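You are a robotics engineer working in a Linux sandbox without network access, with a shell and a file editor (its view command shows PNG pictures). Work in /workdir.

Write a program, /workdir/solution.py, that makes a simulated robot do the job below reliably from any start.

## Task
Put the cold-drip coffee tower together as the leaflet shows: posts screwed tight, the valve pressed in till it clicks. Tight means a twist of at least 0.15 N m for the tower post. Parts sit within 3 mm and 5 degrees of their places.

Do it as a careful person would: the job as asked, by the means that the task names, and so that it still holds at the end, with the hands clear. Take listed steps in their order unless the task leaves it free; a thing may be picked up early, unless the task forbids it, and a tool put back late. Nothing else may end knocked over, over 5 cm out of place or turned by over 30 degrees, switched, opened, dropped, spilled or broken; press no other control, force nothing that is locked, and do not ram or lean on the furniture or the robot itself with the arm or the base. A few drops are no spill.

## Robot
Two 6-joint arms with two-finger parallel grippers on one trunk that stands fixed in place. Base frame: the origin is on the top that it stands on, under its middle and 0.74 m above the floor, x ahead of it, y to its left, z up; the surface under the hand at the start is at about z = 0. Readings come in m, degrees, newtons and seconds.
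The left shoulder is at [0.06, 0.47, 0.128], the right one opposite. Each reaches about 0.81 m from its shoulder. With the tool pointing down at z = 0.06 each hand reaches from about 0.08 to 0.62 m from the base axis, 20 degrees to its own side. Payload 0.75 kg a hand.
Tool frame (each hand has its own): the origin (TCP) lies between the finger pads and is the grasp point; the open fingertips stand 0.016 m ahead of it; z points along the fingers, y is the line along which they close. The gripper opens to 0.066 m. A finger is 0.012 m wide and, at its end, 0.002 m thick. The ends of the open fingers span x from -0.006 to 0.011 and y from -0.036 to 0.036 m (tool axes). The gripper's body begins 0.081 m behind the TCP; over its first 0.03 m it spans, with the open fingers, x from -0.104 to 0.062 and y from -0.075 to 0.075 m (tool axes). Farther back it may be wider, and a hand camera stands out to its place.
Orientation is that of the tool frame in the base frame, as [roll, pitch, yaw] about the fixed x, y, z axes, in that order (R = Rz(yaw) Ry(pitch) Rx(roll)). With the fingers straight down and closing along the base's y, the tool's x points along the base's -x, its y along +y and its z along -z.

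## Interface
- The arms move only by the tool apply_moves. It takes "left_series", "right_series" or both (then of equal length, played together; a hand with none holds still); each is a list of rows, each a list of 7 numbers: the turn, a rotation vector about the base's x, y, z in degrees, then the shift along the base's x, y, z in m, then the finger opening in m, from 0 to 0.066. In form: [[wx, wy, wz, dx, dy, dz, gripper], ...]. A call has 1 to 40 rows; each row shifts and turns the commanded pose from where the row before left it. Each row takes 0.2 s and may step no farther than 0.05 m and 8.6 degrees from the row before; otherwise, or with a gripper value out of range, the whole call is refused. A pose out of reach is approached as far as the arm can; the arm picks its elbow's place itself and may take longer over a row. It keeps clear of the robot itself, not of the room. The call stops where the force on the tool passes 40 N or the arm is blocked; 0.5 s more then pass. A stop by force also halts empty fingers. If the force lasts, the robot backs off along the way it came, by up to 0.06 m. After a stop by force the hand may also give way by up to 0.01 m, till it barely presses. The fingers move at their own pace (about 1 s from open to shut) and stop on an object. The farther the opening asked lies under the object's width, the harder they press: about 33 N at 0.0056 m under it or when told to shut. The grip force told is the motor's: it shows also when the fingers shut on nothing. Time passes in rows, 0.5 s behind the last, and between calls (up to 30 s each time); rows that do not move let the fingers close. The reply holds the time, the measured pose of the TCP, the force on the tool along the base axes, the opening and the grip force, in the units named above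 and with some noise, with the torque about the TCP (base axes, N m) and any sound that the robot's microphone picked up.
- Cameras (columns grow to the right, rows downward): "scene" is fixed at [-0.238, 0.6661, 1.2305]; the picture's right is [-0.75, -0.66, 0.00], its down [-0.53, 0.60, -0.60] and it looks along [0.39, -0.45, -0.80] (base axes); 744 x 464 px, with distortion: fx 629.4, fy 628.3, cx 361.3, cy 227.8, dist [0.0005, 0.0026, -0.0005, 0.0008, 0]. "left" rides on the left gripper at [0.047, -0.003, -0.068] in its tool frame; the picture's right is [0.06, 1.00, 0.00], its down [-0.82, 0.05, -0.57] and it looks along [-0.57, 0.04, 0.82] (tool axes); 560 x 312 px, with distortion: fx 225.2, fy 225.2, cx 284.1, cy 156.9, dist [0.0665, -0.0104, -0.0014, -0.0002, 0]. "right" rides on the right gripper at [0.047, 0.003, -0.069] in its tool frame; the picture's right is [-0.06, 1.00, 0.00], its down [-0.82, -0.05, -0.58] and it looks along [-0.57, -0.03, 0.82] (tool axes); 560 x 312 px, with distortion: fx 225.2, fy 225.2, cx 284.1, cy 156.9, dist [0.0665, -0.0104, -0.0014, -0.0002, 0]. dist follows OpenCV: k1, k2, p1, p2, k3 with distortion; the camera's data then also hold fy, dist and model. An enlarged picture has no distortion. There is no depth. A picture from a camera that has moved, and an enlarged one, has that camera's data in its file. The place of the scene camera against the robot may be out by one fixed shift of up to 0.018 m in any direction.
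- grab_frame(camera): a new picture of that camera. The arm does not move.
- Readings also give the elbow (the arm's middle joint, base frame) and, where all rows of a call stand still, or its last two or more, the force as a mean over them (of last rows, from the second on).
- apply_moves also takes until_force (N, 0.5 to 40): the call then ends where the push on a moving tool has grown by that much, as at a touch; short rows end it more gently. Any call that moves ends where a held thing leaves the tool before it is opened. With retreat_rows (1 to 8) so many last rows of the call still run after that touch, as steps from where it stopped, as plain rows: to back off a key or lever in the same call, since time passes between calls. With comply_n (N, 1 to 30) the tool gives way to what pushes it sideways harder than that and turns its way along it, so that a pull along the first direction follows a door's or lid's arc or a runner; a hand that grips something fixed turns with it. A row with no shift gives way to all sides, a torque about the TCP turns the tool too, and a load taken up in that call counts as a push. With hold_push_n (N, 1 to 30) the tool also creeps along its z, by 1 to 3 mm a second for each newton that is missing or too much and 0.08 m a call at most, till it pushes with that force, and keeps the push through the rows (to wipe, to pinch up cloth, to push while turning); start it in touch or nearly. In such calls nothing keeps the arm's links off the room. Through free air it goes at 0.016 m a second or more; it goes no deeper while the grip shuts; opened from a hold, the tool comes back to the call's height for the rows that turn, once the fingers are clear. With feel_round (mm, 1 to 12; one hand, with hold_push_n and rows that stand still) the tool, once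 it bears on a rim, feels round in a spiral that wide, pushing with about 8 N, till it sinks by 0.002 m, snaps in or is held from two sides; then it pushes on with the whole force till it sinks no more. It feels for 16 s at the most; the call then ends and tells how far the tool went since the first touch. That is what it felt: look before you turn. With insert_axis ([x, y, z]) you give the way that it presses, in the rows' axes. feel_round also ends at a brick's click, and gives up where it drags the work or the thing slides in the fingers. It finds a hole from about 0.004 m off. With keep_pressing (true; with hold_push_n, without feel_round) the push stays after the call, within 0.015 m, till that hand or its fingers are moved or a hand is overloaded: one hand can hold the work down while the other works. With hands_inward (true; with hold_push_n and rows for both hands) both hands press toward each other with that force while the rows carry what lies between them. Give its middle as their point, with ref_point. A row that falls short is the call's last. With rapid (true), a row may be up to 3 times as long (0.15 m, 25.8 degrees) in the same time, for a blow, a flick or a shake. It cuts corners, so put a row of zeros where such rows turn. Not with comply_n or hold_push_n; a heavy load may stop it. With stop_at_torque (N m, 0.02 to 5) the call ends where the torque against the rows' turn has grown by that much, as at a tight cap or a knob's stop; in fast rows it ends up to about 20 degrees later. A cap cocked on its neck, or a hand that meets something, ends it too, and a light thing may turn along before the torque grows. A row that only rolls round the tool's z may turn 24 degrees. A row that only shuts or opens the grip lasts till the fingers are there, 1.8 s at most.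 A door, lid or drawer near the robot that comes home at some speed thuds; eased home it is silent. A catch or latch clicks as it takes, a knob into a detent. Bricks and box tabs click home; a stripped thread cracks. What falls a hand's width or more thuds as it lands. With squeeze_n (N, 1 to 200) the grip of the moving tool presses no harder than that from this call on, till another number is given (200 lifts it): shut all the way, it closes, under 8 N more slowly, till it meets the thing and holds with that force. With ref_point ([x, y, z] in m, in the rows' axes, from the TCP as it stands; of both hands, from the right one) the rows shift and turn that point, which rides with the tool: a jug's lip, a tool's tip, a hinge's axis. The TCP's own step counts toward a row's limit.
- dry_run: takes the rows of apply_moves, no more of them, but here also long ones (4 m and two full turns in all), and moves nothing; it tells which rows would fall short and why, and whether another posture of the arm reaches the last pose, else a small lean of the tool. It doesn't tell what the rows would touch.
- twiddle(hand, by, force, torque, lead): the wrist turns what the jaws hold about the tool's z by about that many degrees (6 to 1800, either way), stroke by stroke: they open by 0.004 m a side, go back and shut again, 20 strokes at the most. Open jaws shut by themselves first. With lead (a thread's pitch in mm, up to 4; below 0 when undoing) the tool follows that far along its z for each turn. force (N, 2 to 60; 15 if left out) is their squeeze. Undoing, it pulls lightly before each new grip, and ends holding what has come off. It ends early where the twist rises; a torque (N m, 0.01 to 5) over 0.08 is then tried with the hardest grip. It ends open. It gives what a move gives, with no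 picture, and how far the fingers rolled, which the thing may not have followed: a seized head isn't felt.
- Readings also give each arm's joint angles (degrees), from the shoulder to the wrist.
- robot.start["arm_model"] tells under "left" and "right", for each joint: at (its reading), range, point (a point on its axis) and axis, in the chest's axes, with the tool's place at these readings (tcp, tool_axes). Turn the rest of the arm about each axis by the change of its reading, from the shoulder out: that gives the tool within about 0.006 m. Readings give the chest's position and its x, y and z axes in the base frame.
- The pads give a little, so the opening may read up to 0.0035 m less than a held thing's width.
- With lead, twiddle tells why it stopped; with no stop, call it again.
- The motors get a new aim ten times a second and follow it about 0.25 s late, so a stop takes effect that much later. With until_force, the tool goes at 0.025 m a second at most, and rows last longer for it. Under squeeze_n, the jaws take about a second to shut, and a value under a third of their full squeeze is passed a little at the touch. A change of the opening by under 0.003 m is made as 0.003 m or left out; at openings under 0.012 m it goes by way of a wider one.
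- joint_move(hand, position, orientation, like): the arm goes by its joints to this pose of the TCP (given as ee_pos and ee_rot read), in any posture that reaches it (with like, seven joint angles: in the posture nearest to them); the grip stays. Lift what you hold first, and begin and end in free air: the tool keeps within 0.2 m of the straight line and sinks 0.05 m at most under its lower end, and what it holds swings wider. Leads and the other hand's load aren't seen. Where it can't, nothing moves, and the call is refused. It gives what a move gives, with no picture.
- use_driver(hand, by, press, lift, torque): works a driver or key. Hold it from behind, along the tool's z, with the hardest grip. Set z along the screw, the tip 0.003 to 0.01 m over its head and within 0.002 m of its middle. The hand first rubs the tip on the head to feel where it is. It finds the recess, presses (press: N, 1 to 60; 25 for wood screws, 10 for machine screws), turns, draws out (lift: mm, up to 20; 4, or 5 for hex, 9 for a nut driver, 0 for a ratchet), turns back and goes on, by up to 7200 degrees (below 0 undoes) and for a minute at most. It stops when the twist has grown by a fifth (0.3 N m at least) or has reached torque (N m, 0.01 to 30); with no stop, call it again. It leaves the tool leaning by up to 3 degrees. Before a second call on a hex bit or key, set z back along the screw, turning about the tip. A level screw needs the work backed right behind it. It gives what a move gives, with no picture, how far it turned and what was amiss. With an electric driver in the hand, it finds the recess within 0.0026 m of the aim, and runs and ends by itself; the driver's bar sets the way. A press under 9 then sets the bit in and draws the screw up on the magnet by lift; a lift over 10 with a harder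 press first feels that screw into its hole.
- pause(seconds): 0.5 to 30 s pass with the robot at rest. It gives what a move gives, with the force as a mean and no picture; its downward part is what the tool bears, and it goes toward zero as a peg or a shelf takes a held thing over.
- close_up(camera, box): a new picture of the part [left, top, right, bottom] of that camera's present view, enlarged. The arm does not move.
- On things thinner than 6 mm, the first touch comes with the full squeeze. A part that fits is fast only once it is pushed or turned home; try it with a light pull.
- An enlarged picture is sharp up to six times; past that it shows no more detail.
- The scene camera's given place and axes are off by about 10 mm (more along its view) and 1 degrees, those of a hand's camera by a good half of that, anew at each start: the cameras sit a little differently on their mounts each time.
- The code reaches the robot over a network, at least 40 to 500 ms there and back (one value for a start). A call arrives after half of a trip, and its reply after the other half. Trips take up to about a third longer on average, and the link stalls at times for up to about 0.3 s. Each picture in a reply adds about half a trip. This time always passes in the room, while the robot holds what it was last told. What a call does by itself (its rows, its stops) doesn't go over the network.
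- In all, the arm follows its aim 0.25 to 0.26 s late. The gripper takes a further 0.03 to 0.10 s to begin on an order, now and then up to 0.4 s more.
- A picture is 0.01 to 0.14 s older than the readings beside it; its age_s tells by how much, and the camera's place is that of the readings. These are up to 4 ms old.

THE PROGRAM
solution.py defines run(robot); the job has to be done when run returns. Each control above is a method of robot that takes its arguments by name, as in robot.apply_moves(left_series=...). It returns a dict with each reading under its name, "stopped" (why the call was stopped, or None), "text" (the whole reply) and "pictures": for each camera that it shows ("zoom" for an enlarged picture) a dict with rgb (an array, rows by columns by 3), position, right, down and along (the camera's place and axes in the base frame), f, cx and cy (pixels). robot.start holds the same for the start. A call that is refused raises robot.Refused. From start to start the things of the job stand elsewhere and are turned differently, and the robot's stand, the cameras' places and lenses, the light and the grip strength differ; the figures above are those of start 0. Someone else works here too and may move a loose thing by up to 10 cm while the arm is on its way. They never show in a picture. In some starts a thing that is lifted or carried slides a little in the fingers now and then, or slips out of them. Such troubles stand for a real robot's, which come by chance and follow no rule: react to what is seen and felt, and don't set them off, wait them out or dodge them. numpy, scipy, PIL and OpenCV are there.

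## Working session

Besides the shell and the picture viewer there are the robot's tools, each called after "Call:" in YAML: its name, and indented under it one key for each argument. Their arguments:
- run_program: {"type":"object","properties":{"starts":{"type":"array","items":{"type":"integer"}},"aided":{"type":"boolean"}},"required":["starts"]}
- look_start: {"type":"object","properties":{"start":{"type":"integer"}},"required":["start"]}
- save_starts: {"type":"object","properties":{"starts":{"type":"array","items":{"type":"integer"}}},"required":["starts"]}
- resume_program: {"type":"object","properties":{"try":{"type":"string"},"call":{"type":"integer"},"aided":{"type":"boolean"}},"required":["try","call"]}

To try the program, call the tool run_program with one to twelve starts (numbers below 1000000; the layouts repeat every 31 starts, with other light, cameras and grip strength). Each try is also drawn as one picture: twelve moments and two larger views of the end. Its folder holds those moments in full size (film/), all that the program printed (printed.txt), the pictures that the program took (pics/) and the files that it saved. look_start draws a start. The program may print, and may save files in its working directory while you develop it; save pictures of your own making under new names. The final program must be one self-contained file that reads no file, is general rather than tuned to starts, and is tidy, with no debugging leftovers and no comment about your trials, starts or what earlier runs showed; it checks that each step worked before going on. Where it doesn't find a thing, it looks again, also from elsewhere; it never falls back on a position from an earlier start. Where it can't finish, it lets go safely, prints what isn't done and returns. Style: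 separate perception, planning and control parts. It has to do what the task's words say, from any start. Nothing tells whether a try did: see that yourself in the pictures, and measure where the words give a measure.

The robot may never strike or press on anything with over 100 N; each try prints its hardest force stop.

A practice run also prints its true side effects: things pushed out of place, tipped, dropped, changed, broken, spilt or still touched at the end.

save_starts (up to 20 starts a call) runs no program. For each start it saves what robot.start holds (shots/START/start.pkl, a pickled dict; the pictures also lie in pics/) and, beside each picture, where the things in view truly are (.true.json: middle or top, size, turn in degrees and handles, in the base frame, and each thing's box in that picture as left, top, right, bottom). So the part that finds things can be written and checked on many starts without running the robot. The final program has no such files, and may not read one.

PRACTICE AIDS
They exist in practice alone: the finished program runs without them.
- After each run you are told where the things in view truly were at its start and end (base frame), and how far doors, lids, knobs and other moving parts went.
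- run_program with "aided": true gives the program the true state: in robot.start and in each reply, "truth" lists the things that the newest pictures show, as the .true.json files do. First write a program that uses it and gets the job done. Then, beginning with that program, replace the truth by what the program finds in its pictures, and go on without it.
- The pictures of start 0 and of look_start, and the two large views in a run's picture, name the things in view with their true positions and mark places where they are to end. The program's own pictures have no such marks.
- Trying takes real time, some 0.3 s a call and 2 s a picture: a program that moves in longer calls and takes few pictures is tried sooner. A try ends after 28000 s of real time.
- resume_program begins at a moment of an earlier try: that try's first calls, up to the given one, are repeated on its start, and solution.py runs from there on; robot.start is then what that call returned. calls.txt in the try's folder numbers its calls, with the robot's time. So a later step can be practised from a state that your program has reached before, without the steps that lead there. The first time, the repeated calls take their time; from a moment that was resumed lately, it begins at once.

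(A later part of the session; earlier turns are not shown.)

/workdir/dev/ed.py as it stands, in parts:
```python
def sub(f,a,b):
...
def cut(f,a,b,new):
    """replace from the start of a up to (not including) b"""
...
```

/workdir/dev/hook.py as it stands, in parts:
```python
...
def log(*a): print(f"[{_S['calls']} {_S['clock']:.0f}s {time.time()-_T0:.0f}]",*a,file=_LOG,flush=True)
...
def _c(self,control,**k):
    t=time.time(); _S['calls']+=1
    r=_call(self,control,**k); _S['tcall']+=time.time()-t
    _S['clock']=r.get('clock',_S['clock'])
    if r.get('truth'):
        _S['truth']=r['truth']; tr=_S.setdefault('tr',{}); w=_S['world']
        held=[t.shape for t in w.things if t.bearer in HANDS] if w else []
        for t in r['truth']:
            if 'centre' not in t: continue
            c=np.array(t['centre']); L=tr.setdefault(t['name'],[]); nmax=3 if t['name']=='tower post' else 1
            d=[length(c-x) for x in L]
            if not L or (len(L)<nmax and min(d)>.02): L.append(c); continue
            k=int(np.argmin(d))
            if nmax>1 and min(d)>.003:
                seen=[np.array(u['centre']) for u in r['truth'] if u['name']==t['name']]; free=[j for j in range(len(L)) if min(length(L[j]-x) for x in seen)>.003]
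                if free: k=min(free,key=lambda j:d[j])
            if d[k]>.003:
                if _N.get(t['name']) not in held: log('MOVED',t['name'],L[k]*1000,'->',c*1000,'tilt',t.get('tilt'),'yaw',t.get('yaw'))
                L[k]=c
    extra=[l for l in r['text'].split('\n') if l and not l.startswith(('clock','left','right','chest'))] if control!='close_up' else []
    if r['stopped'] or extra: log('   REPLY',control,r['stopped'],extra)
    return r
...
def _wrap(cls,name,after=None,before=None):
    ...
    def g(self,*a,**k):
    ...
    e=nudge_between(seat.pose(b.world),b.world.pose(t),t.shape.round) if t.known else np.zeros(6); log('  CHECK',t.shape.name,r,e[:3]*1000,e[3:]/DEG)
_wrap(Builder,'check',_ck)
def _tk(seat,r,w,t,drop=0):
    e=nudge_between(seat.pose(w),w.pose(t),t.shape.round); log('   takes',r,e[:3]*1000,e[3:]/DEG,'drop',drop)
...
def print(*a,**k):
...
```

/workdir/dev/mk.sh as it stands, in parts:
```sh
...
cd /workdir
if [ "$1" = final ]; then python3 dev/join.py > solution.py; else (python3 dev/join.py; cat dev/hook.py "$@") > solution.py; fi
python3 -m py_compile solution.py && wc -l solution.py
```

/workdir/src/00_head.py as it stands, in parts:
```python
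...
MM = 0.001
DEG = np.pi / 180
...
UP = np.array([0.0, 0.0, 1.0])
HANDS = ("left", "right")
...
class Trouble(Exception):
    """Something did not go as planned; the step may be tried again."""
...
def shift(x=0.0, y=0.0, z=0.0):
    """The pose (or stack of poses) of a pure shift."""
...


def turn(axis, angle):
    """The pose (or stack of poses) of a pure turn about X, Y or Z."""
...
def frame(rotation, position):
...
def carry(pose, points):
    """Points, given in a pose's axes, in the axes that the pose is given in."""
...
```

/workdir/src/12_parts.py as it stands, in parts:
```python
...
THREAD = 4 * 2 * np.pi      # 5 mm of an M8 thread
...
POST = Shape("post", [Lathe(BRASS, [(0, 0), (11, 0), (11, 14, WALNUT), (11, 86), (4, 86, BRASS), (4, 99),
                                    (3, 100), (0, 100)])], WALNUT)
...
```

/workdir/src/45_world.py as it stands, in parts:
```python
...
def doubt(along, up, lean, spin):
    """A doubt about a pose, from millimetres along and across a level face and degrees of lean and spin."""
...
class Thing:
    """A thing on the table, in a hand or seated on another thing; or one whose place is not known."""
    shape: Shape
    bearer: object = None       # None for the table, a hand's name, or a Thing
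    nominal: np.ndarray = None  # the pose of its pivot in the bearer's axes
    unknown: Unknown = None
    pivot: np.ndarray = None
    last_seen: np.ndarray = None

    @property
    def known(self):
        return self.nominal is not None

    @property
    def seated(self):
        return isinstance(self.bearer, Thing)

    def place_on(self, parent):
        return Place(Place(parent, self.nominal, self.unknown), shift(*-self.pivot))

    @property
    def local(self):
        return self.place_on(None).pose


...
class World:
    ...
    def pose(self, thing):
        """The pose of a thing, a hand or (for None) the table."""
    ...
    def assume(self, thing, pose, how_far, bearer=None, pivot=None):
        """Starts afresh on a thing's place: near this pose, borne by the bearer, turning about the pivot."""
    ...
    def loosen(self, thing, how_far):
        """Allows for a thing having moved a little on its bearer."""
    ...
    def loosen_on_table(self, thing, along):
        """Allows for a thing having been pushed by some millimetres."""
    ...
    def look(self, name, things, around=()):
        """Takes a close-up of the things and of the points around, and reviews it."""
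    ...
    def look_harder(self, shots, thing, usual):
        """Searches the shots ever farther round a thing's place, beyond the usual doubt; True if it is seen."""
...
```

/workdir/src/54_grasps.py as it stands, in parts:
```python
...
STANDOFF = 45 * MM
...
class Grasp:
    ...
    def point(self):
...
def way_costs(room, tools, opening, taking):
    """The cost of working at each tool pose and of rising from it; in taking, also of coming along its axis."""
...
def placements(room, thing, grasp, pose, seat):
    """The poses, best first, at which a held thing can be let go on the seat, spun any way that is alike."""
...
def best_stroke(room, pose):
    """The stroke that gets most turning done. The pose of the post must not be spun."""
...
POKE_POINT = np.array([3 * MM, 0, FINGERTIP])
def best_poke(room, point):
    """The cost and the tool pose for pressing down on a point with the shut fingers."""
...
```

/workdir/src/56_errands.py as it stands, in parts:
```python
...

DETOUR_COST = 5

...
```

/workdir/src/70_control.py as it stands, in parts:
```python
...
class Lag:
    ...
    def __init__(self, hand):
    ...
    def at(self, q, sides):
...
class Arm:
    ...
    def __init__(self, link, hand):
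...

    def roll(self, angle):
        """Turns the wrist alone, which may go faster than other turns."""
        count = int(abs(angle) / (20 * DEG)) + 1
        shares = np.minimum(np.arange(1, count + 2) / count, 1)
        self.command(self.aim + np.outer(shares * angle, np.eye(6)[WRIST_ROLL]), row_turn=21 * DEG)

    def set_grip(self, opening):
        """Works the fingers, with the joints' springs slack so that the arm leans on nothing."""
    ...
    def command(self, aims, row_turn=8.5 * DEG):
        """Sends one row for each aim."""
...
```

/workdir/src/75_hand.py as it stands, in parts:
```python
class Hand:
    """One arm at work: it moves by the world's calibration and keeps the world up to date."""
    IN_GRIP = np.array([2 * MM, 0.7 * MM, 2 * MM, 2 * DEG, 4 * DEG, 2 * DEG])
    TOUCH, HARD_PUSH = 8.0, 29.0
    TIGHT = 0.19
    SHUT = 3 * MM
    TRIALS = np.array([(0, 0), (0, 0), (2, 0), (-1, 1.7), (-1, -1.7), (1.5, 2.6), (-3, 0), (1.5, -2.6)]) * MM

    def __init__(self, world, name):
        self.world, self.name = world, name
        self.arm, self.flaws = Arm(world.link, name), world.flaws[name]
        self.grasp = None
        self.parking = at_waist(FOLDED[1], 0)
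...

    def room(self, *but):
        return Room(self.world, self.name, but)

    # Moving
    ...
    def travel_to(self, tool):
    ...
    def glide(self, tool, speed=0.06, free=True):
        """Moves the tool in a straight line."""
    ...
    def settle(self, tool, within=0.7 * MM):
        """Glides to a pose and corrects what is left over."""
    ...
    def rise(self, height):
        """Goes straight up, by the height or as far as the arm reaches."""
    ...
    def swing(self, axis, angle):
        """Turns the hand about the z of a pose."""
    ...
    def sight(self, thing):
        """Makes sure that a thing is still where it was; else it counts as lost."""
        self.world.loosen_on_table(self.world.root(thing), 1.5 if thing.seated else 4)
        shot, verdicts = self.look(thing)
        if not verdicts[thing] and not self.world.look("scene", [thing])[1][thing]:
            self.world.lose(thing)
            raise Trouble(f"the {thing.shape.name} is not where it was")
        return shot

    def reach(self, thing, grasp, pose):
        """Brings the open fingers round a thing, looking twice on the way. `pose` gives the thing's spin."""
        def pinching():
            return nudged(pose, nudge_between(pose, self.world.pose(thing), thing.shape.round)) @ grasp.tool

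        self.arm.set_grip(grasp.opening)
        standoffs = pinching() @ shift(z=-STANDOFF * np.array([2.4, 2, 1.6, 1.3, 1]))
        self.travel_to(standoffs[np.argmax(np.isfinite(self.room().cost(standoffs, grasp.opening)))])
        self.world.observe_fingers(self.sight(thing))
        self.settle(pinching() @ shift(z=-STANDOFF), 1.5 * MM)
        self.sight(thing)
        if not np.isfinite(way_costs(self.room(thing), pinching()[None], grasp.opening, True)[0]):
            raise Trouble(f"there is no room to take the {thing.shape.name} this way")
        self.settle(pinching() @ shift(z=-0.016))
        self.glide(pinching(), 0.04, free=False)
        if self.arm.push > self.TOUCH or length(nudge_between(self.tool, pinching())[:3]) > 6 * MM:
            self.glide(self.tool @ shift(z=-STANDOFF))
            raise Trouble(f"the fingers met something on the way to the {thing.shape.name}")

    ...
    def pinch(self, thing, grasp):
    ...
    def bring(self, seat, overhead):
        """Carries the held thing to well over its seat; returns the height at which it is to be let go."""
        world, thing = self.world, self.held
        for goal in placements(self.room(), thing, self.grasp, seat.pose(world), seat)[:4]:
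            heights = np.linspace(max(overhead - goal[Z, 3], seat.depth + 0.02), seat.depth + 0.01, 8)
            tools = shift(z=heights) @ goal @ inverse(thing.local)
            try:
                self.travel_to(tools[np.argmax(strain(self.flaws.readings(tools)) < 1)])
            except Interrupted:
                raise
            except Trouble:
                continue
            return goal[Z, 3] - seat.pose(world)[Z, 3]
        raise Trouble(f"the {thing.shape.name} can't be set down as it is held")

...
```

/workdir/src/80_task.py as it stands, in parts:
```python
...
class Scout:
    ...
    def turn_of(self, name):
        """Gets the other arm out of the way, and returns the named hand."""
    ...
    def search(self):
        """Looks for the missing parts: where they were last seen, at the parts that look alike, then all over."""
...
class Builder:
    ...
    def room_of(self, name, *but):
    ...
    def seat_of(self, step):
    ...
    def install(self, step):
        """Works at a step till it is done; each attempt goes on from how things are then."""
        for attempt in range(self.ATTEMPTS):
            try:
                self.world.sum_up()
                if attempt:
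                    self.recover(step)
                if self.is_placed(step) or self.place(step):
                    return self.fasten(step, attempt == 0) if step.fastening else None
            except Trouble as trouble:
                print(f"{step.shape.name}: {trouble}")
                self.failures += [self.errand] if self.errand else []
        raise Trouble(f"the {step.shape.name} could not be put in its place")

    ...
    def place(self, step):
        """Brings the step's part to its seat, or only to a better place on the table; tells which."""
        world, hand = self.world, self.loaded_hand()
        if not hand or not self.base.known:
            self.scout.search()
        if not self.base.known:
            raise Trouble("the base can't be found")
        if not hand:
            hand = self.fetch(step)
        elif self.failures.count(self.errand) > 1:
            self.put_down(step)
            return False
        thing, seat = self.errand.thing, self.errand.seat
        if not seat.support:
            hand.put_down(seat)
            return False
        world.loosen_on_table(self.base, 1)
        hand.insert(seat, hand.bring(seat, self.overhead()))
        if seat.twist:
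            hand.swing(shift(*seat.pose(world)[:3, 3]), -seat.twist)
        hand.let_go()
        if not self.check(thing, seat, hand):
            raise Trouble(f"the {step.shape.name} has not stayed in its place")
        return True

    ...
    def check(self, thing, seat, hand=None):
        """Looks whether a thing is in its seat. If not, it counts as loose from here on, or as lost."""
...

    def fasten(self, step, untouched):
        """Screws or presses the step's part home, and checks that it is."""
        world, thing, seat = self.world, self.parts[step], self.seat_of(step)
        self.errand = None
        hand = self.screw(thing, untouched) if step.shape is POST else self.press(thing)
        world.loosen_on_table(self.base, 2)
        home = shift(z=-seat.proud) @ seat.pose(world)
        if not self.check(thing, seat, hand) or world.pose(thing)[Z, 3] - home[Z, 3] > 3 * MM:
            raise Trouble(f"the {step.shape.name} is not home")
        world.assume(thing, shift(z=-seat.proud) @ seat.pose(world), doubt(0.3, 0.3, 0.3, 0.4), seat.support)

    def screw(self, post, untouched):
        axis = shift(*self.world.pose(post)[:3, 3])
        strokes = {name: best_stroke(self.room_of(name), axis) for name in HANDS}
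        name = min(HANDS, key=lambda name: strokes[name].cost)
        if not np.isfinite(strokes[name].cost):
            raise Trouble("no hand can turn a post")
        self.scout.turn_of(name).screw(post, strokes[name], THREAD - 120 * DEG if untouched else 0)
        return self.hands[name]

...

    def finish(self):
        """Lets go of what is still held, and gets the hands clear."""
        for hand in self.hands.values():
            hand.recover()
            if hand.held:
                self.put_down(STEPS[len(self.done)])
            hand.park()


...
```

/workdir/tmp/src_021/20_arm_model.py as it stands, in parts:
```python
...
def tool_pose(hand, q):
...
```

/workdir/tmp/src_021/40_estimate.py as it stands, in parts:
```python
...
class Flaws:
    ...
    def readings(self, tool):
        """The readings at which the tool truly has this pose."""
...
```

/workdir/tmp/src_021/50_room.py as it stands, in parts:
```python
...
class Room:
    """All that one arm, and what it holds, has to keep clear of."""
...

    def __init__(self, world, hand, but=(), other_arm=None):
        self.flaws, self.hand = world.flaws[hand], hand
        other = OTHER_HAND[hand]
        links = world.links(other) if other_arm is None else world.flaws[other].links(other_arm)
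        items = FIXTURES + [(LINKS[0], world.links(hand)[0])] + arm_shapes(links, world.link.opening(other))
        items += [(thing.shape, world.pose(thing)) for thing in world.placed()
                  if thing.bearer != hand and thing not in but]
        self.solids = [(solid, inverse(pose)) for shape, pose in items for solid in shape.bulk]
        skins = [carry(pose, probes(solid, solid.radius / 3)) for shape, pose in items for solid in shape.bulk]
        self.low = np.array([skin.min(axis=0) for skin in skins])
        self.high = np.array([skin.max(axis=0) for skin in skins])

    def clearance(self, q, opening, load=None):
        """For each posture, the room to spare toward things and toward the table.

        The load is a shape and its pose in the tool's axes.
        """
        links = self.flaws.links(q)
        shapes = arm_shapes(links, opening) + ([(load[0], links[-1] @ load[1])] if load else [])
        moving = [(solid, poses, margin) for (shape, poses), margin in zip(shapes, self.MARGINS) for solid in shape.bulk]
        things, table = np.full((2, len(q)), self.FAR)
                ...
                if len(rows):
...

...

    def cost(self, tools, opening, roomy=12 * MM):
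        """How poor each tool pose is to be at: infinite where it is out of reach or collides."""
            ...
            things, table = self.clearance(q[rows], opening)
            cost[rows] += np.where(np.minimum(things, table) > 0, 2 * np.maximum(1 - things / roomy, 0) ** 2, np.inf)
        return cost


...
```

```bash
cd /workdir && cat > tmp/e.py <<'EOF'
exec(open('dev/ed.py').read())
sub('src/50_room.py','''    def __init__(self, world, hand, but=(), other_arm=None):
        self.flaws, self.hand = world.flaws[hand], hand
''','''    def __init__(self, world, hand, but=(), other_arm=None, caution=1):
        self.flaws, self.hand, self.margins = world.flaws[hand], hand, caution * self.MARGINS
''')
sub('src/50_room.py','zip(shapes, self.MARGINS)','zip(shapes, self.margins)')
sub('src/50_room.py','''    def cost(self, tools, opening, roomy=12 * MM):''','''    def cost(self, tools, opening):''')
sub('src/50_room.py','''            cost[rows] += np.where(np.minimum(things, table) > 0, 2 * np.maximum(1 - things / roomy, 0) ** 2, np.inf)
''','''            least = np.minimum(things, table)
            cost[rows] += 2 * np.maximum(1 - things / (12 * MM), 0) ** 2
            cost[rows] += np.where(least > 0, 3 * np.maximum(1 - least / (2.5 * MM), 0) ** 2, np.inf)
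''')
sub('src/75_hand.py','''    def room(self, *but):
        return Room(self.world, self.name, but)
''','''    def room(self, *but, caution=1):
        return Room(self.world, self.name, but, caution=caution)
''')
sub('src/75_hand.py','way_costs(self.room(thing), pinching()','way_costs(self.room(thing, caution=0.5), pinching()')
sub('src/75_hand.py','placements(self.room(), thing','placements(self.room(caution=0.4), thing')
sub('src/75_hand.py','''        shot, verdicts = self.look(thing)
        if not verdicts[thing] and not world.look_harder([shot], thing, self.IN_GRIP):
            raise Trouble(f"the {thing.shape.name} can't be made out in the hand")
''','''        shot, verdicts = self.look(thing)
        if verdicts[thing] or world.look_harder([shot], thing, self.IN_GRIP):
            return
        shot, verdicts = world.look("scene", [thing])
        if not verdicts[thing] and not world.look_harder([shot], thing, self.IN_GRIP):
            raise Trouble(f"the {thing.shape.name} can't be made out in the hand")
''')
cut('src/75_hand.py','    def screw(',None,'''    def screw(self, post, stroke):
        """Turns a post down, stroke by stroke, till its thread has run out and the wrist has felt it tight."""
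        def axis():
            return shift(*self.world.pose(post)[:3, 3])

        self.reach(post, stroke.entry, axis())
        self.glide(axis() @ stroke.grasp.tool)
        lean, limit = stroke.grasp.lean * DEG, max(post.turned, THREAD) + 400 * DEG
        spin, firm = 0.0, 0
        while post.turned < THREAD + 70 * DEG + lean or (firm < 2 and post.turned < limit):
            self.swing(axis(), stroke.back - spin)
            self.world.loosen(post, doubt(0.2, 1, 0.2, 1))
            self.sight(post)
            self.settle(axis() @ turn(Z, stroke.back) @ stroke.grasp.tool)
            self.pinch(post, stroke.grasp)
            sweep = min(stroke.sweep, max(THREAD - post.turned, 0) + 45 * DEG)
            firm += self.wind(post, axis(), sweep, self.TIGHT * np.cos(lean))
            spin = stroke.back - sweep
            self.arm.set_grip(stroke.grasp.opening)
        self.swing(axis(), -spin)
        self.glide(axis() @ stroke.entry.tool)
        self.glide(self.tool @ shift(z=-STANDOFF))
        if not firm:
            raise Trouble("the post doesn't get tight")

    def wind(self, post, axis, sweep, tight):
        """Turns a pinched post, briskly while it runs free; tells whether it was felt to be tight."""
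        firm = False
        while sweep > 0:
            piece = min(sweep, np.clip(THREAD - 40 * DEG - post.turned, 15 * DEG, 110 * DEG))
            self.swing(axis, -piece)
            sweep, post.turned = sweep - piece, post.turned + piece
            firm |= post.turned > THREAD - 45 * DEG and self.arm.twist > tight
        return firm

    def press(self, thing, point, tool):
        """Presses on a point of a thing with the shut fingers, ever harder, till a click is heard."""
        link = self.world.link
        self.arm.set_grip(0)
        self.travel_to(shift(z=0.03) @ tool)
        self.world.loosen(thing, doubt(1, 1.5, 1, 1))
        self.sight(thing)
        tool = frame(tool[:3, :3], carry(self.world.pose(thing), point[None])[0]) @ shift(*-POKE_POINT)
        self.settle(shift(z=0.014) @ tool)
        self.glide(shift(z=0.006) @ tool, 0.03, free=False)
        clicks, depth = link.clicks, -0.004
        while link.clicks == clicks and self.arm.push < self.HARD_PUSH and depth < 0.07:
            self.arm.strain_toward(self.flaws.readings(shift(z=-depth) @ tool))
            depth += np.interp(self.arm.push, (15, self.HARD_PUSH), (2.5 * MM, 1 * MM))
        self.rise(0.04)


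''')
sub('src/75_hand.py','TOUCH, HARD_PUSH = 8.0, 29.0\n    TIGHT = 0.19','TOUCH, HARD_PUSH = 8.0, 34.0\n    TIGHT = 0.2')
sub('src/70_control.py','''    def roll(self, angle):''','''    def strain_toward(self, q):
        """Moves the aim on by a small step, without easing off first."""
        self.command([q + self.lag.at(q, self.sides)] * 2)

    def roll(self, angle):''')
sub('src/45_world.py','''    last_seen: np.ndarray = None
''','''    last_seen: np.ndarray = None
    turned: float = 0.0         # how far it has been screwed on
''')
cut('src/80_task.py','    def fasten(','    def finish(','''    def fasten(self, step):
        """Screws or presses the step's part home, and checks that it is."""
        world, thing, seat = self.world, self.parts[step], self.seat_of(step)
        self.errand = None
        hand = self.screw(thing) if step.shape is POST else self.press(thing)
        world.loosen_on_table(self.base, 2)
        if not self.check(thing, seat, hand):
            raise Trouble(f"the {step.shape.name} has come out of its place")
        home = shift(z=-seat.proud) @ seat.pose(world)
        if world.pose(thing)[Z, 3] - home[Z, 3] > 3 * MM:
            raise Trouble(f"the {step.shape.name} is not home")
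        world.assume(thing, home, doubt(0.3, 0.3, 0.3, 0.4), seat.support)

    def screw(self, post):
        axis = shift(*self.world.pose(post)[:3, 3])
        strokes = {name: best_stroke(self.room_of(name), axis) for name in HANDS}
        name = min(HANDS, key=lambda name: strokes[name].cost)
        if not np.isfinite(strokes[name].cost):
            raise Trouble("no hand can turn the post")
        self.scout.turn_of(name).screw(post, strokes[name])
        return self.hands[name]

    def press(self, valve):
        if self.world.link.clicks:
            return None
        floor = 0.029 * UP
        pokes = {name: best_poke(self.room_of(name), carry(self.world.pose(valve), floor[None])[0]) for name in HANDS}
        name = min(HANDS, key=lambda name: pokes[name][0])
        if not np.isfinite(pokes[name][0]):
            raise Trouble("no hand can press the valve")
        self.scout.turn_of(name).press(valve, floor, pokes[name][1])
        if not self.world.link.clicks:
            raise Trouble("the valve has not clicked")
        return self.hands[name]

''')
sub('src/80_task.py','self.fasten(step, attempt == 0) if','self.fasten(step) if')
sub('src/80_task.py','''            hand.swing(shift(*seat.pose(world)[:3, 3]), -seat.twist)
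''','''            hand.swing(shift(*seat.pose(world)[:3, 3]), -seat.twist)
            thing.turned = seat.twist
''')
sub('src/80_task.py','''        """Works at a step till it is done; each attempt goes on from how things are then."""
''','''        """Works at a step till it is done; each attempt goes on from how things are then."""
        self.world.link.clicks = 0
''')
sub('src/56_errands.py','DETOUR_COST = 5','DETOUR_COST = 4.5')
sub('dev/hook.py',"    if r['stopped'] or extra:","    if 'out of reach' in r['text']: extra=[r['text'][:400]]\n    if r['stopped'] or extra:")
sub('dev/hook.py',"_wrap(Builder,'check',_ck)","_wrap(Builder,'check',_ck)\n_wrap(Arm,'strain_toward',lambda a,r,q:log('      strain',(tool_pose(a.hand,a.q)-tool_pose(a.hand,q))[:3,3]*1000,a.link.reading[a.hand+'_force']))")
EOF
python3 tmp/e.py && dev/mk.sh && cat > dev/sum.sh <<'EOF'
#!/bin/bash
# sum.sh RUN : the unusual lines of each try's log
for d in /workdir/runs/$1*; do echo "== $(basename $d)"; grep -E "REPLY|takes False|RELAY|LOSE|SEARCH|search done|PRINT|PUT|Traceback|CHECK.*False|DISOWN|MOVED" $d/log.txt | grep -v -E "heard: snap|tower is built" | python3 -c "
import sys,re
for l in sys.stdin:
    m=re.search(r'MOVED.*\[(.*?)\] -> \[(.*?)\]',l)
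    if m:
        a,b=[[float(x) for x in g.split()] for g in m.groups()]
        if sum((x-y)**2 for x,y in zip(a,b))**.5<9: continue
    print(re.sub(r' \d+s \d+\]',']',re.sub(' +',' ',l.rstrip()))[:${2:-150}])
"; done
EOF
chmod +x dev/sum.sh
```

```text
2841 solution.py
```

Call:
run_program:
  starts: [1,2,3,4]
  aided: true

```text
start 1: the program ran to its end; ended at 1361 s after 784 calls; force stops 0; side effects: none; picture: runs/023_start1/film.png
truly, at the start (base frame, m): coffee tower base middle [0.306, -0.016, 0.073], turned 9.0 degrees; coffee carafe middle [0.458, 0.222, 0.036], turned -108.0 degrees; carafe funnel middle [0.332, 0.155, 0.01], turned 102.0 degrees; dark tower shelf middle [0.18, 0.261, 0.006], turned 110.0 degrees; pale tower shelf middle [0.433, 0.439, 0.017], turned 81.0 degrees; grounds cup middle [0.579, -0.309, 0.037], turned -101.0 degrees; filter stone middle [0.529, 0.043, 0.022], turned 13.0 degrees; sprinkler dish middle [0.318, -0.249, 0.01], turned 133.0 degrees; water flask middle [0.292, -0.395, 0.04], turned 123.0 degrees; flask lid middle [0.639, -0.052, 0.014], turned -160.0 degrees; tower post middle [0.306, -0.175, 0.05], turned -69.0 degrees; tower post middle [0.213, -0.134, 0.05], turned -108.0 degrees; tower post middle [0.153, -0.24, 0.05], turned -76.0 degrees; drip valve middle [0.527, -0.406, 0.02], turned -52.0 degrees; leaflet middle [0.654, 0.325, 0.133], turned -89.0 degrees
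truly, at the end (base frame, m): coffee tower base middle [0.309, -0.021, 0.073], turned 12.0 degrees; coffee carafe middle [0.312, -0.035, 0.06], turned 136.0 degrees; carafe funnel middle [0.311, -0.036, 0.099], turned -133.0 degrees; dark tower shelf middle [0.308, -0.01, 0.13], turned 12.0 degrees; pale tower shelf middle [0.307, -0.01, 0.228], turned 12.0 degrees; grounds cup middle [0.313, -0.034, 0.155], turned 40.0 degrees; filter stone middle [0.312, -0.034, 0.161], turned -7.0 degrees; sprinkler dish middle [0.312, -0.034, 0.195], turned -67.0 degrees; water flask middle [0.312, -0.034, 0.279], turned -118.0 degrees; flask lid middle [0.313, -0.035, 0.326], turned 176.0 degrees; tower post middle [0.382, -0.019, 0.186], turned 36.0 degrees; tower post middle [0.299, 0.027, 0.186], turned -53.0 degrees; tower post middle [0.241, -0.048, 0.186], turned -70.0 degrees; drip valve middle [0.312, -0.034, 0.23], turned 69.0 degrees
[41] carafe: the carafe is not where it was
[784] The tower is built.
[784] real 1279s, in calls 1170s, calls 784, cwd /workdir/runs/023_start1

start 2: the program ran to its end; ended at 1087 s after 718 calls; force stops 0; side effects: none; picture: runs/023_start2/film.png
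truly, at the start (base frame, m): coffee tower base middle [0.231, 0.121, 0.073], turned -15.0 degrees; coffee carafe middle [0.423, 0.159, 0.036], turned -18.0 degrees; carafe funnel middle [0.191, -0.125, 0.01], turned 72.0 degrees; dark tower shelf middle [0.249, 0.33, 0.015], turned -48.0 degrees; pale tower shelf middle [0.444, 0.386, 0.016], turned 104.0 degrees; grounds cup middle [0.493, -0.346, 0.037], turned -32.0 degrees; filter stone middle [0.536, -0.027, 0.022], turned 91.0 degrees; sprinkler dish middle [0.169, -0.273, 0.01], turned 37.0 degrees; water flask middle [0.524, -0.197, 0.042], turned -120.0 degrees; flask lid middle [0.383, -0.498, 0.014], turned 112.0 degrees; tower post middle [0.367, -0.228, 0.05], turned -59.0 degrees; tower post middle [0.252, -0.214, 0.05], turned -53.0 degrees; tower post middle [0.309, -0.379, 0.05], turned -109.0 degrees; drip valve middle [0.39, 0.033, 0.02], turned 139.0 degrees; leaflet middle [0.64, 0.338, 0.133], turned -90.0 degrees
truly, at the end (base frame, m): coffee tower base middle [0.231, 0.122, 0.073], turned -15.0 degrees; coffee carafe middle [0.228, 0.109, 0.06], turned -82.0 degrees; carafe funnel middle [0.227, 0.11, 0.099], turned -13.0 degrees; dark tower shelf middle [0.234, 0.134, 0.13], turned -15.0 degrees; pale tower shelf middle [0.234, 0.133, 0.228], turned -15.0 degrees; grounds cup middle [0.228, 0.11, 0.155], turned 81.0 degrees; filter stone middle [0.227, 0.111, 0.161], turned 118.0 degrees; sprinkler dish middle [0.228, 0.111, 0.195], turned 155.0 degrees; water flask middle [0.227, 0.109, 0.279], turned -37.0 degrees; flask lid middle [0.226, 0.109, 0.326], turned -73.0 degrees; tower post middle [0.297, 0.091, 0.186], turned -85.0 degrees; tower post middle [0.244, 0.169, 0.186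], turned -71.0 degrees; tower post middle [0.158, 0.128, 0.186], turned -47.0 degrees; drip valve middle [0.228, 0.109, 0.23], turned -62.0 degrees
[718] The tower is built.
[718] real 1030s, in calls 919s, calls 718, cwd /workdir/runs/023_start2

start 3: the program ran to its end; ended at 1286 s after 742 calls; force stops 0; side effects: wj drip filter is still touched; picture: runs/023_start3/film.png
truly, at the start (base frame, m): coffee tower base middle [0.433, -0.027, 0.073], turned 102.0 degrees; coffee carafe middle [0.453, 0.148, 0.036], turned -1.0 degrees; carafe funnel middle [0.14, 0.107, 0.01], turned -71.0 degrees; dark tower shelf middle [0.284, 0.335, 0.015], turned 96.0 degrees; pale tower shelf middle [0.454, 0.339, 0.018], turned -84.0 degrees; grounds cup middle [0.353, -0.353, 0.037], turned 128.0 degrees; filter stone middle [0.251, -0.07, 0.022], turned -107.0 degrees; sprinkler dish middle [0.476, -0.443, 0.01], turned 0.0 degrees; water flask middle [0.147, -0.304, 0.04], turned -57.0 degrees; flask lid middle [0.579, -0.143, 0.014], turned -157.0 degrees; tower post middle [0.117, -0.059, 0.05], turned -96.0 degrees; tower post middle [0.167, -0.137, 0.05], turned -99.0 degrees; tower post middle [0.248, -0.219, 0.05], turned -54.0 degrees; drip valve middle [0.341, -0.217, 0.02], turned -119.0 degrees; leaflet middle [0.641, 0.315, 0.133], turned -90.0 degrees
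truly, at the end (base frame, m): coffee tower base middle [0.439, -0.024, 0.073], turned 107.0 degrees; coffee carafe middle [0.453, -0.02, 0.06], turned 11.0 degrees; carafe funnel middle [0.454, -0.02, 0.099], turned 164.0 degrees; dark tower shelf middle [0.428, -0.027, 0.13], turned 106.0 degrees; pale tower shelf middle [0.454, 0.339, 0.018], turned -84.0 degrees; grounds cup middle [0.452, -0.019, 0.155], turned 10.0 degrees; filter stone middle [0.252, -0.071, 0.06], turned -107.0 degrees; sprinkler dish middle [0.476, -0.443, 0.01], turned 0.0 degrees; water flask middle [0.147, -0.304, 0.04], turned -57.0 degrees; flask lid middle [0.579, -0.143, 0.014], turned -157.0 degrees; tower post middle [0.472, -0.089, 0.186], turned 110.0 degrees; tower post middle [0.431, 0.049, 0.186], turned -91.0 degrees; tower post middle [0.392, -0.038, 0.186], turned -24.0 degrees; drip valve middle [0.341, -0.217, 0.02], turned -119.0 degrees
[346] post: the fingers met something on the way to the post
[742] el(self.flaws.readings(tool))
    ~~~~~~~~~~~^^^^^^^^^^^^^^^^^^^^^^^^^^^
  File "solution.py", line 2778, in g
    r=f(self,*a,**k)
  File "solution.py", line 2101, in travel
    self.arm.follow(route(self.room(), self.arm.q, q, self.arm.opening, load, margin), 0.2)
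                    ~~~~~^^^^^^^^^^^^^^^^^^^^^^^^^^^^^^^^^^^^^^^^^^^^^^^^^^^^^^^^^^^^
  File "solution.py", line 1564, in route
    _, before = csgraph.dijkstra(lengths, indices=0, return_predecessors=True)
                ~~~~~~~~~~~~~~~~^^^^^^^^^^^^^^^^^^^^^^^^^^^^^^^^^^^^^^^^^^^^^^
  File "scipy/sparse/csgraph/_shortest_path.pyx", line 634, in scipy.sparse.csgraph._shortest_path.dijkstra
ValueError: indices out of range 0...N

[742] real 1198s, in calls 1094s, calls 742, cwd /workdir/runs/023_start3

start 4: the program ran to its end; ended at 1487 s after 1017 calls; force stops 0; side effects: none; picture: runs/023_start4/film.png
truly, at the start (base frame, m): coffee tower base middle [0.322, 0.084, 0.073], turned -85.0 degrees; coffee carafe middle [0.123, 0.08, 0.036], turned 162.0 degrees; carafe funnel middle [0.126, 0.264, 0.01], turned -168.0 degrees; dark tower shelf middle [0.244, 0.329, 0.016], turned 84.0 degrees; pale tower shelf middle [0.376, 0.393, 0.018], turned -89.0 degrees; grounds cup middle [0.45, 0.076, 0.037], turned 176.0 degrees; filter stone middle [0.187, -0.202, 0.022], turned -49.0 degrees; sprinkler dish middle [0.24, -0.414, 0.01], turned -82.0 degrees; water flask middle [0.162, -0.05, 0.04], turned -112.0 degrees; flask lid middle [0.395, -0.377, 0.014], turned 139.0 degrees; tower post middle [0.331, -0.052, 0.05], turned -128.0 degrees; tower post middle [0.255, -0.099, 0.05], turned -127.0 degrees; tower post middle [0.123, -0.261, 0.05], turned -111.0 degrees; drip valve middle [0.497, -0.004, 0.02], turned -131.0 degrees; leaflet middle [0.604, 0.34, 0.133], turned -90.0 degrees
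truly, at the end (base frame, m): coffee tower base middle [0.322, 0.084, 0.073], turned -85.0 degrees; coffee carafe middle [0.309, 0.082, 0.06], turned 27.0 degrees; carafe funnel middle [0.309, 0.082, 0.099], turned -104.0 degrees; dark tower shelf middle [0.333, 0.085, 0.13], turned -85.0 degrees; pale tower shelf middle [0.333, 0.086, 0.228], turned -85.0 degrees; grounds cup middle [0.308, 0.084, 0.155], turned 111.0 degrees; filter stone middle [0.307, 0.085, 0.161], turned -127.0 degrees; sprinkler dish middle [0.308, 0.085, 0.195], turned -139.0 degrees; water flask middle [0.308, 0.084, 0.279], turned -173.0 degrees; flask lid middle [0.308, 0.084, 0.326], turned -112.0 degrees; tower post middle [0.37, 0.089, 0.186], turned 107.0 degrees; tower post middle [0.302, 0.155, 0.186], turned 151.0 degrees; tower post middle [0.315, 0.011, 0.186], turned 85.0 degrees; drip valve middle [0.308, 0.084, 0.23], turned -44.0 degrees; leaflet middle [0.604, 0.34, 0.133], turned -90.0 degrees
[80] funnel: the funnel can't be made out in the hand
[357] post: the post can't be set down as it is held
[363] post: the post can't be set down as it is held
[509] cup: the cup can't be set down as it is held
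[651] valve: stopped in row 6 (left hand): the held thing left the tool; the commanded pose is now the measured one
[853] flask: the flask doesn't go into its place
[888] flask: the flask can't be made out in the hand
[1017] The tower is built.
[1017] real 1506s, in calls 1363s, calls 1017, cwd /workdir/runs/023_start4
```

```bash
cd /workdir && wc -l src/*.py && dev/sum.sh 023 170 | head -120
```

```text
   113 src/00_head.py
   232 src/10_solids.py
    39 src/12_parts.py
    18 src/14_furniture.py
    51 src/20_arm_model.py
    44 src/22_robot_shapes.py
   349 src/30_vision.py
   129 src/35_search.py
   178 src/40_estimate.py
   290 src/45_world.py
   136 src/50_room.py
    36 src/52_views.py
   199 src/54_grasps.py
    78 src/56_errands.py
   170 src/70_control.py
   292 src/75_hand.py
   336 src/80_task.py
  2690 total
== 023_start1
[33] DISOWN rack
[33] LOSE rack
[38] MOVED coffee carafe [458. 222. 36.] -> [461. 133. 36.] tilt 0 yaw -108.0
[41] LOSE carafe
[41] PRINT carafe: the carafe is not where it was
[47] SEARCH ['carafe']
[50] search done; missing []
[113] takes False [ 0.6 -0.6 1.5] [-5.4 -9. -0. ] drop 0
[278] takes False [ 0.2 -1.6 4.8] [-1.1 0.1 -0. ] drop 0.0
[784] PRINT real 1279s, in calls 1170s, calls 784, cwd /workdir/runs/023_start1
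== 023_start2
[334] errand 4.5 right 0 RELAY [ 0.2 -0.1]
[346] PUT DOWN [170. -60.]
[537] takes False [-1.9 2.2 1.2] [ 5.3 1.6 -0. ] drop 0
[718] PRINT real 1030s, in calls 919s, calls 718, cwd /workdir/runs/023_start2
== 023_start3
[33] errand 6.6 left 0 RELAY [0.2 0.1]
[46] PUT DOWN [250. 60.]
[189] takes False [1.3 1. 5.6] [-0.7 0.5 0. ] drop 0.0
[346] PRINT post: the fingers met something on the way to the post
[388] takes False [ 0.1 -1.7 6. ] [-0.2 0.9 -0. ] drop 0.0
[742] Traceback (most recent call last):
[742] PRINT el(self.flaws.readings(tool))
[742] PRINT real 1198s, in calls 1094s, calls 742, cwd /workdir/runs/023_start3
== 023_start4
[80] PRINT funnel: the funnel can't be made out in the hand
[104] takes False [1.6 0.4 1.3] [ 5.8 -4.2 -0. ] drop 0
[357] PRINT post: the post can't be set down as it is held
[363] PRINT post: the post can't be set down as it is held
[369] PUT DOWN [130. 200.]
[509] PRINT cup: the cup can't be set down as it is held
[620] takes False [-0. 0.1 14.7] [-0.5 0.2 0. ] drop 0.0
[651] REPLY apply_moves stopped in row 6 (left hand): the held thing left the tool; the commanded pose is now the measured one ['stopped in row 6 (left hand): the held th
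[651] PRINT valve: stopped in row 6 (left hand): the held thing left the tool; the commanded pose is now the measured one
[652] LOSE valve
[658] SEARCH ['valve']
[663] search done; missing []
[763] takes False [ 0.4 -2.4 9.4] [-1.3 1.5 -0. ] drop 0.0
[777] takes False [-1.1 2.6 10.4] [-0.3 -0.5 0. ] drop 0.0
[792] takes False [ 0.2 3.1 10.7] [-0.9 -0.6 0. ] drop 0.0
[805] takes False [-0.7 2.9 10.5] [-0.6 -0.6 0. ] drop 0.0
[816] takes False [-1.5 0.1 11.1] [-0.8 -0.7 0. ] drop 0.0
[826] takes False [ 3.1 2.8 10.7] [-1.2 -1.7 0. ] drop 0.0
[839] takes False [-3.7 1.3 10.4] [-0.6 -0.4 0. ] drop 0.0
[852] takes False [ 1.9 -4.6 10.5] [-1. -0.5 0. ] drop 0.0
[853] PRINT flask: the flask doesn't go into its place
[873] takes False [ 1.4 -1.2 9. ] [-0.7 -0.8 0. ] drop 0.0
[884] takes False [-1.3 2.4 9.7] [ 0.5 -0.8 0. ] drop 0.0
[888] PRINT flask: the flask can't be made out in the hand
[894] PUT DOWN [150. 60.]
[956] takes False [ 3. -6.7 9.5] [-2.9 -1.3 0. ] drop 0.0
[1017] PRINT real 1506s, in calls 1363s, calls 1017, cwd /workdir/runs/023_start4
```

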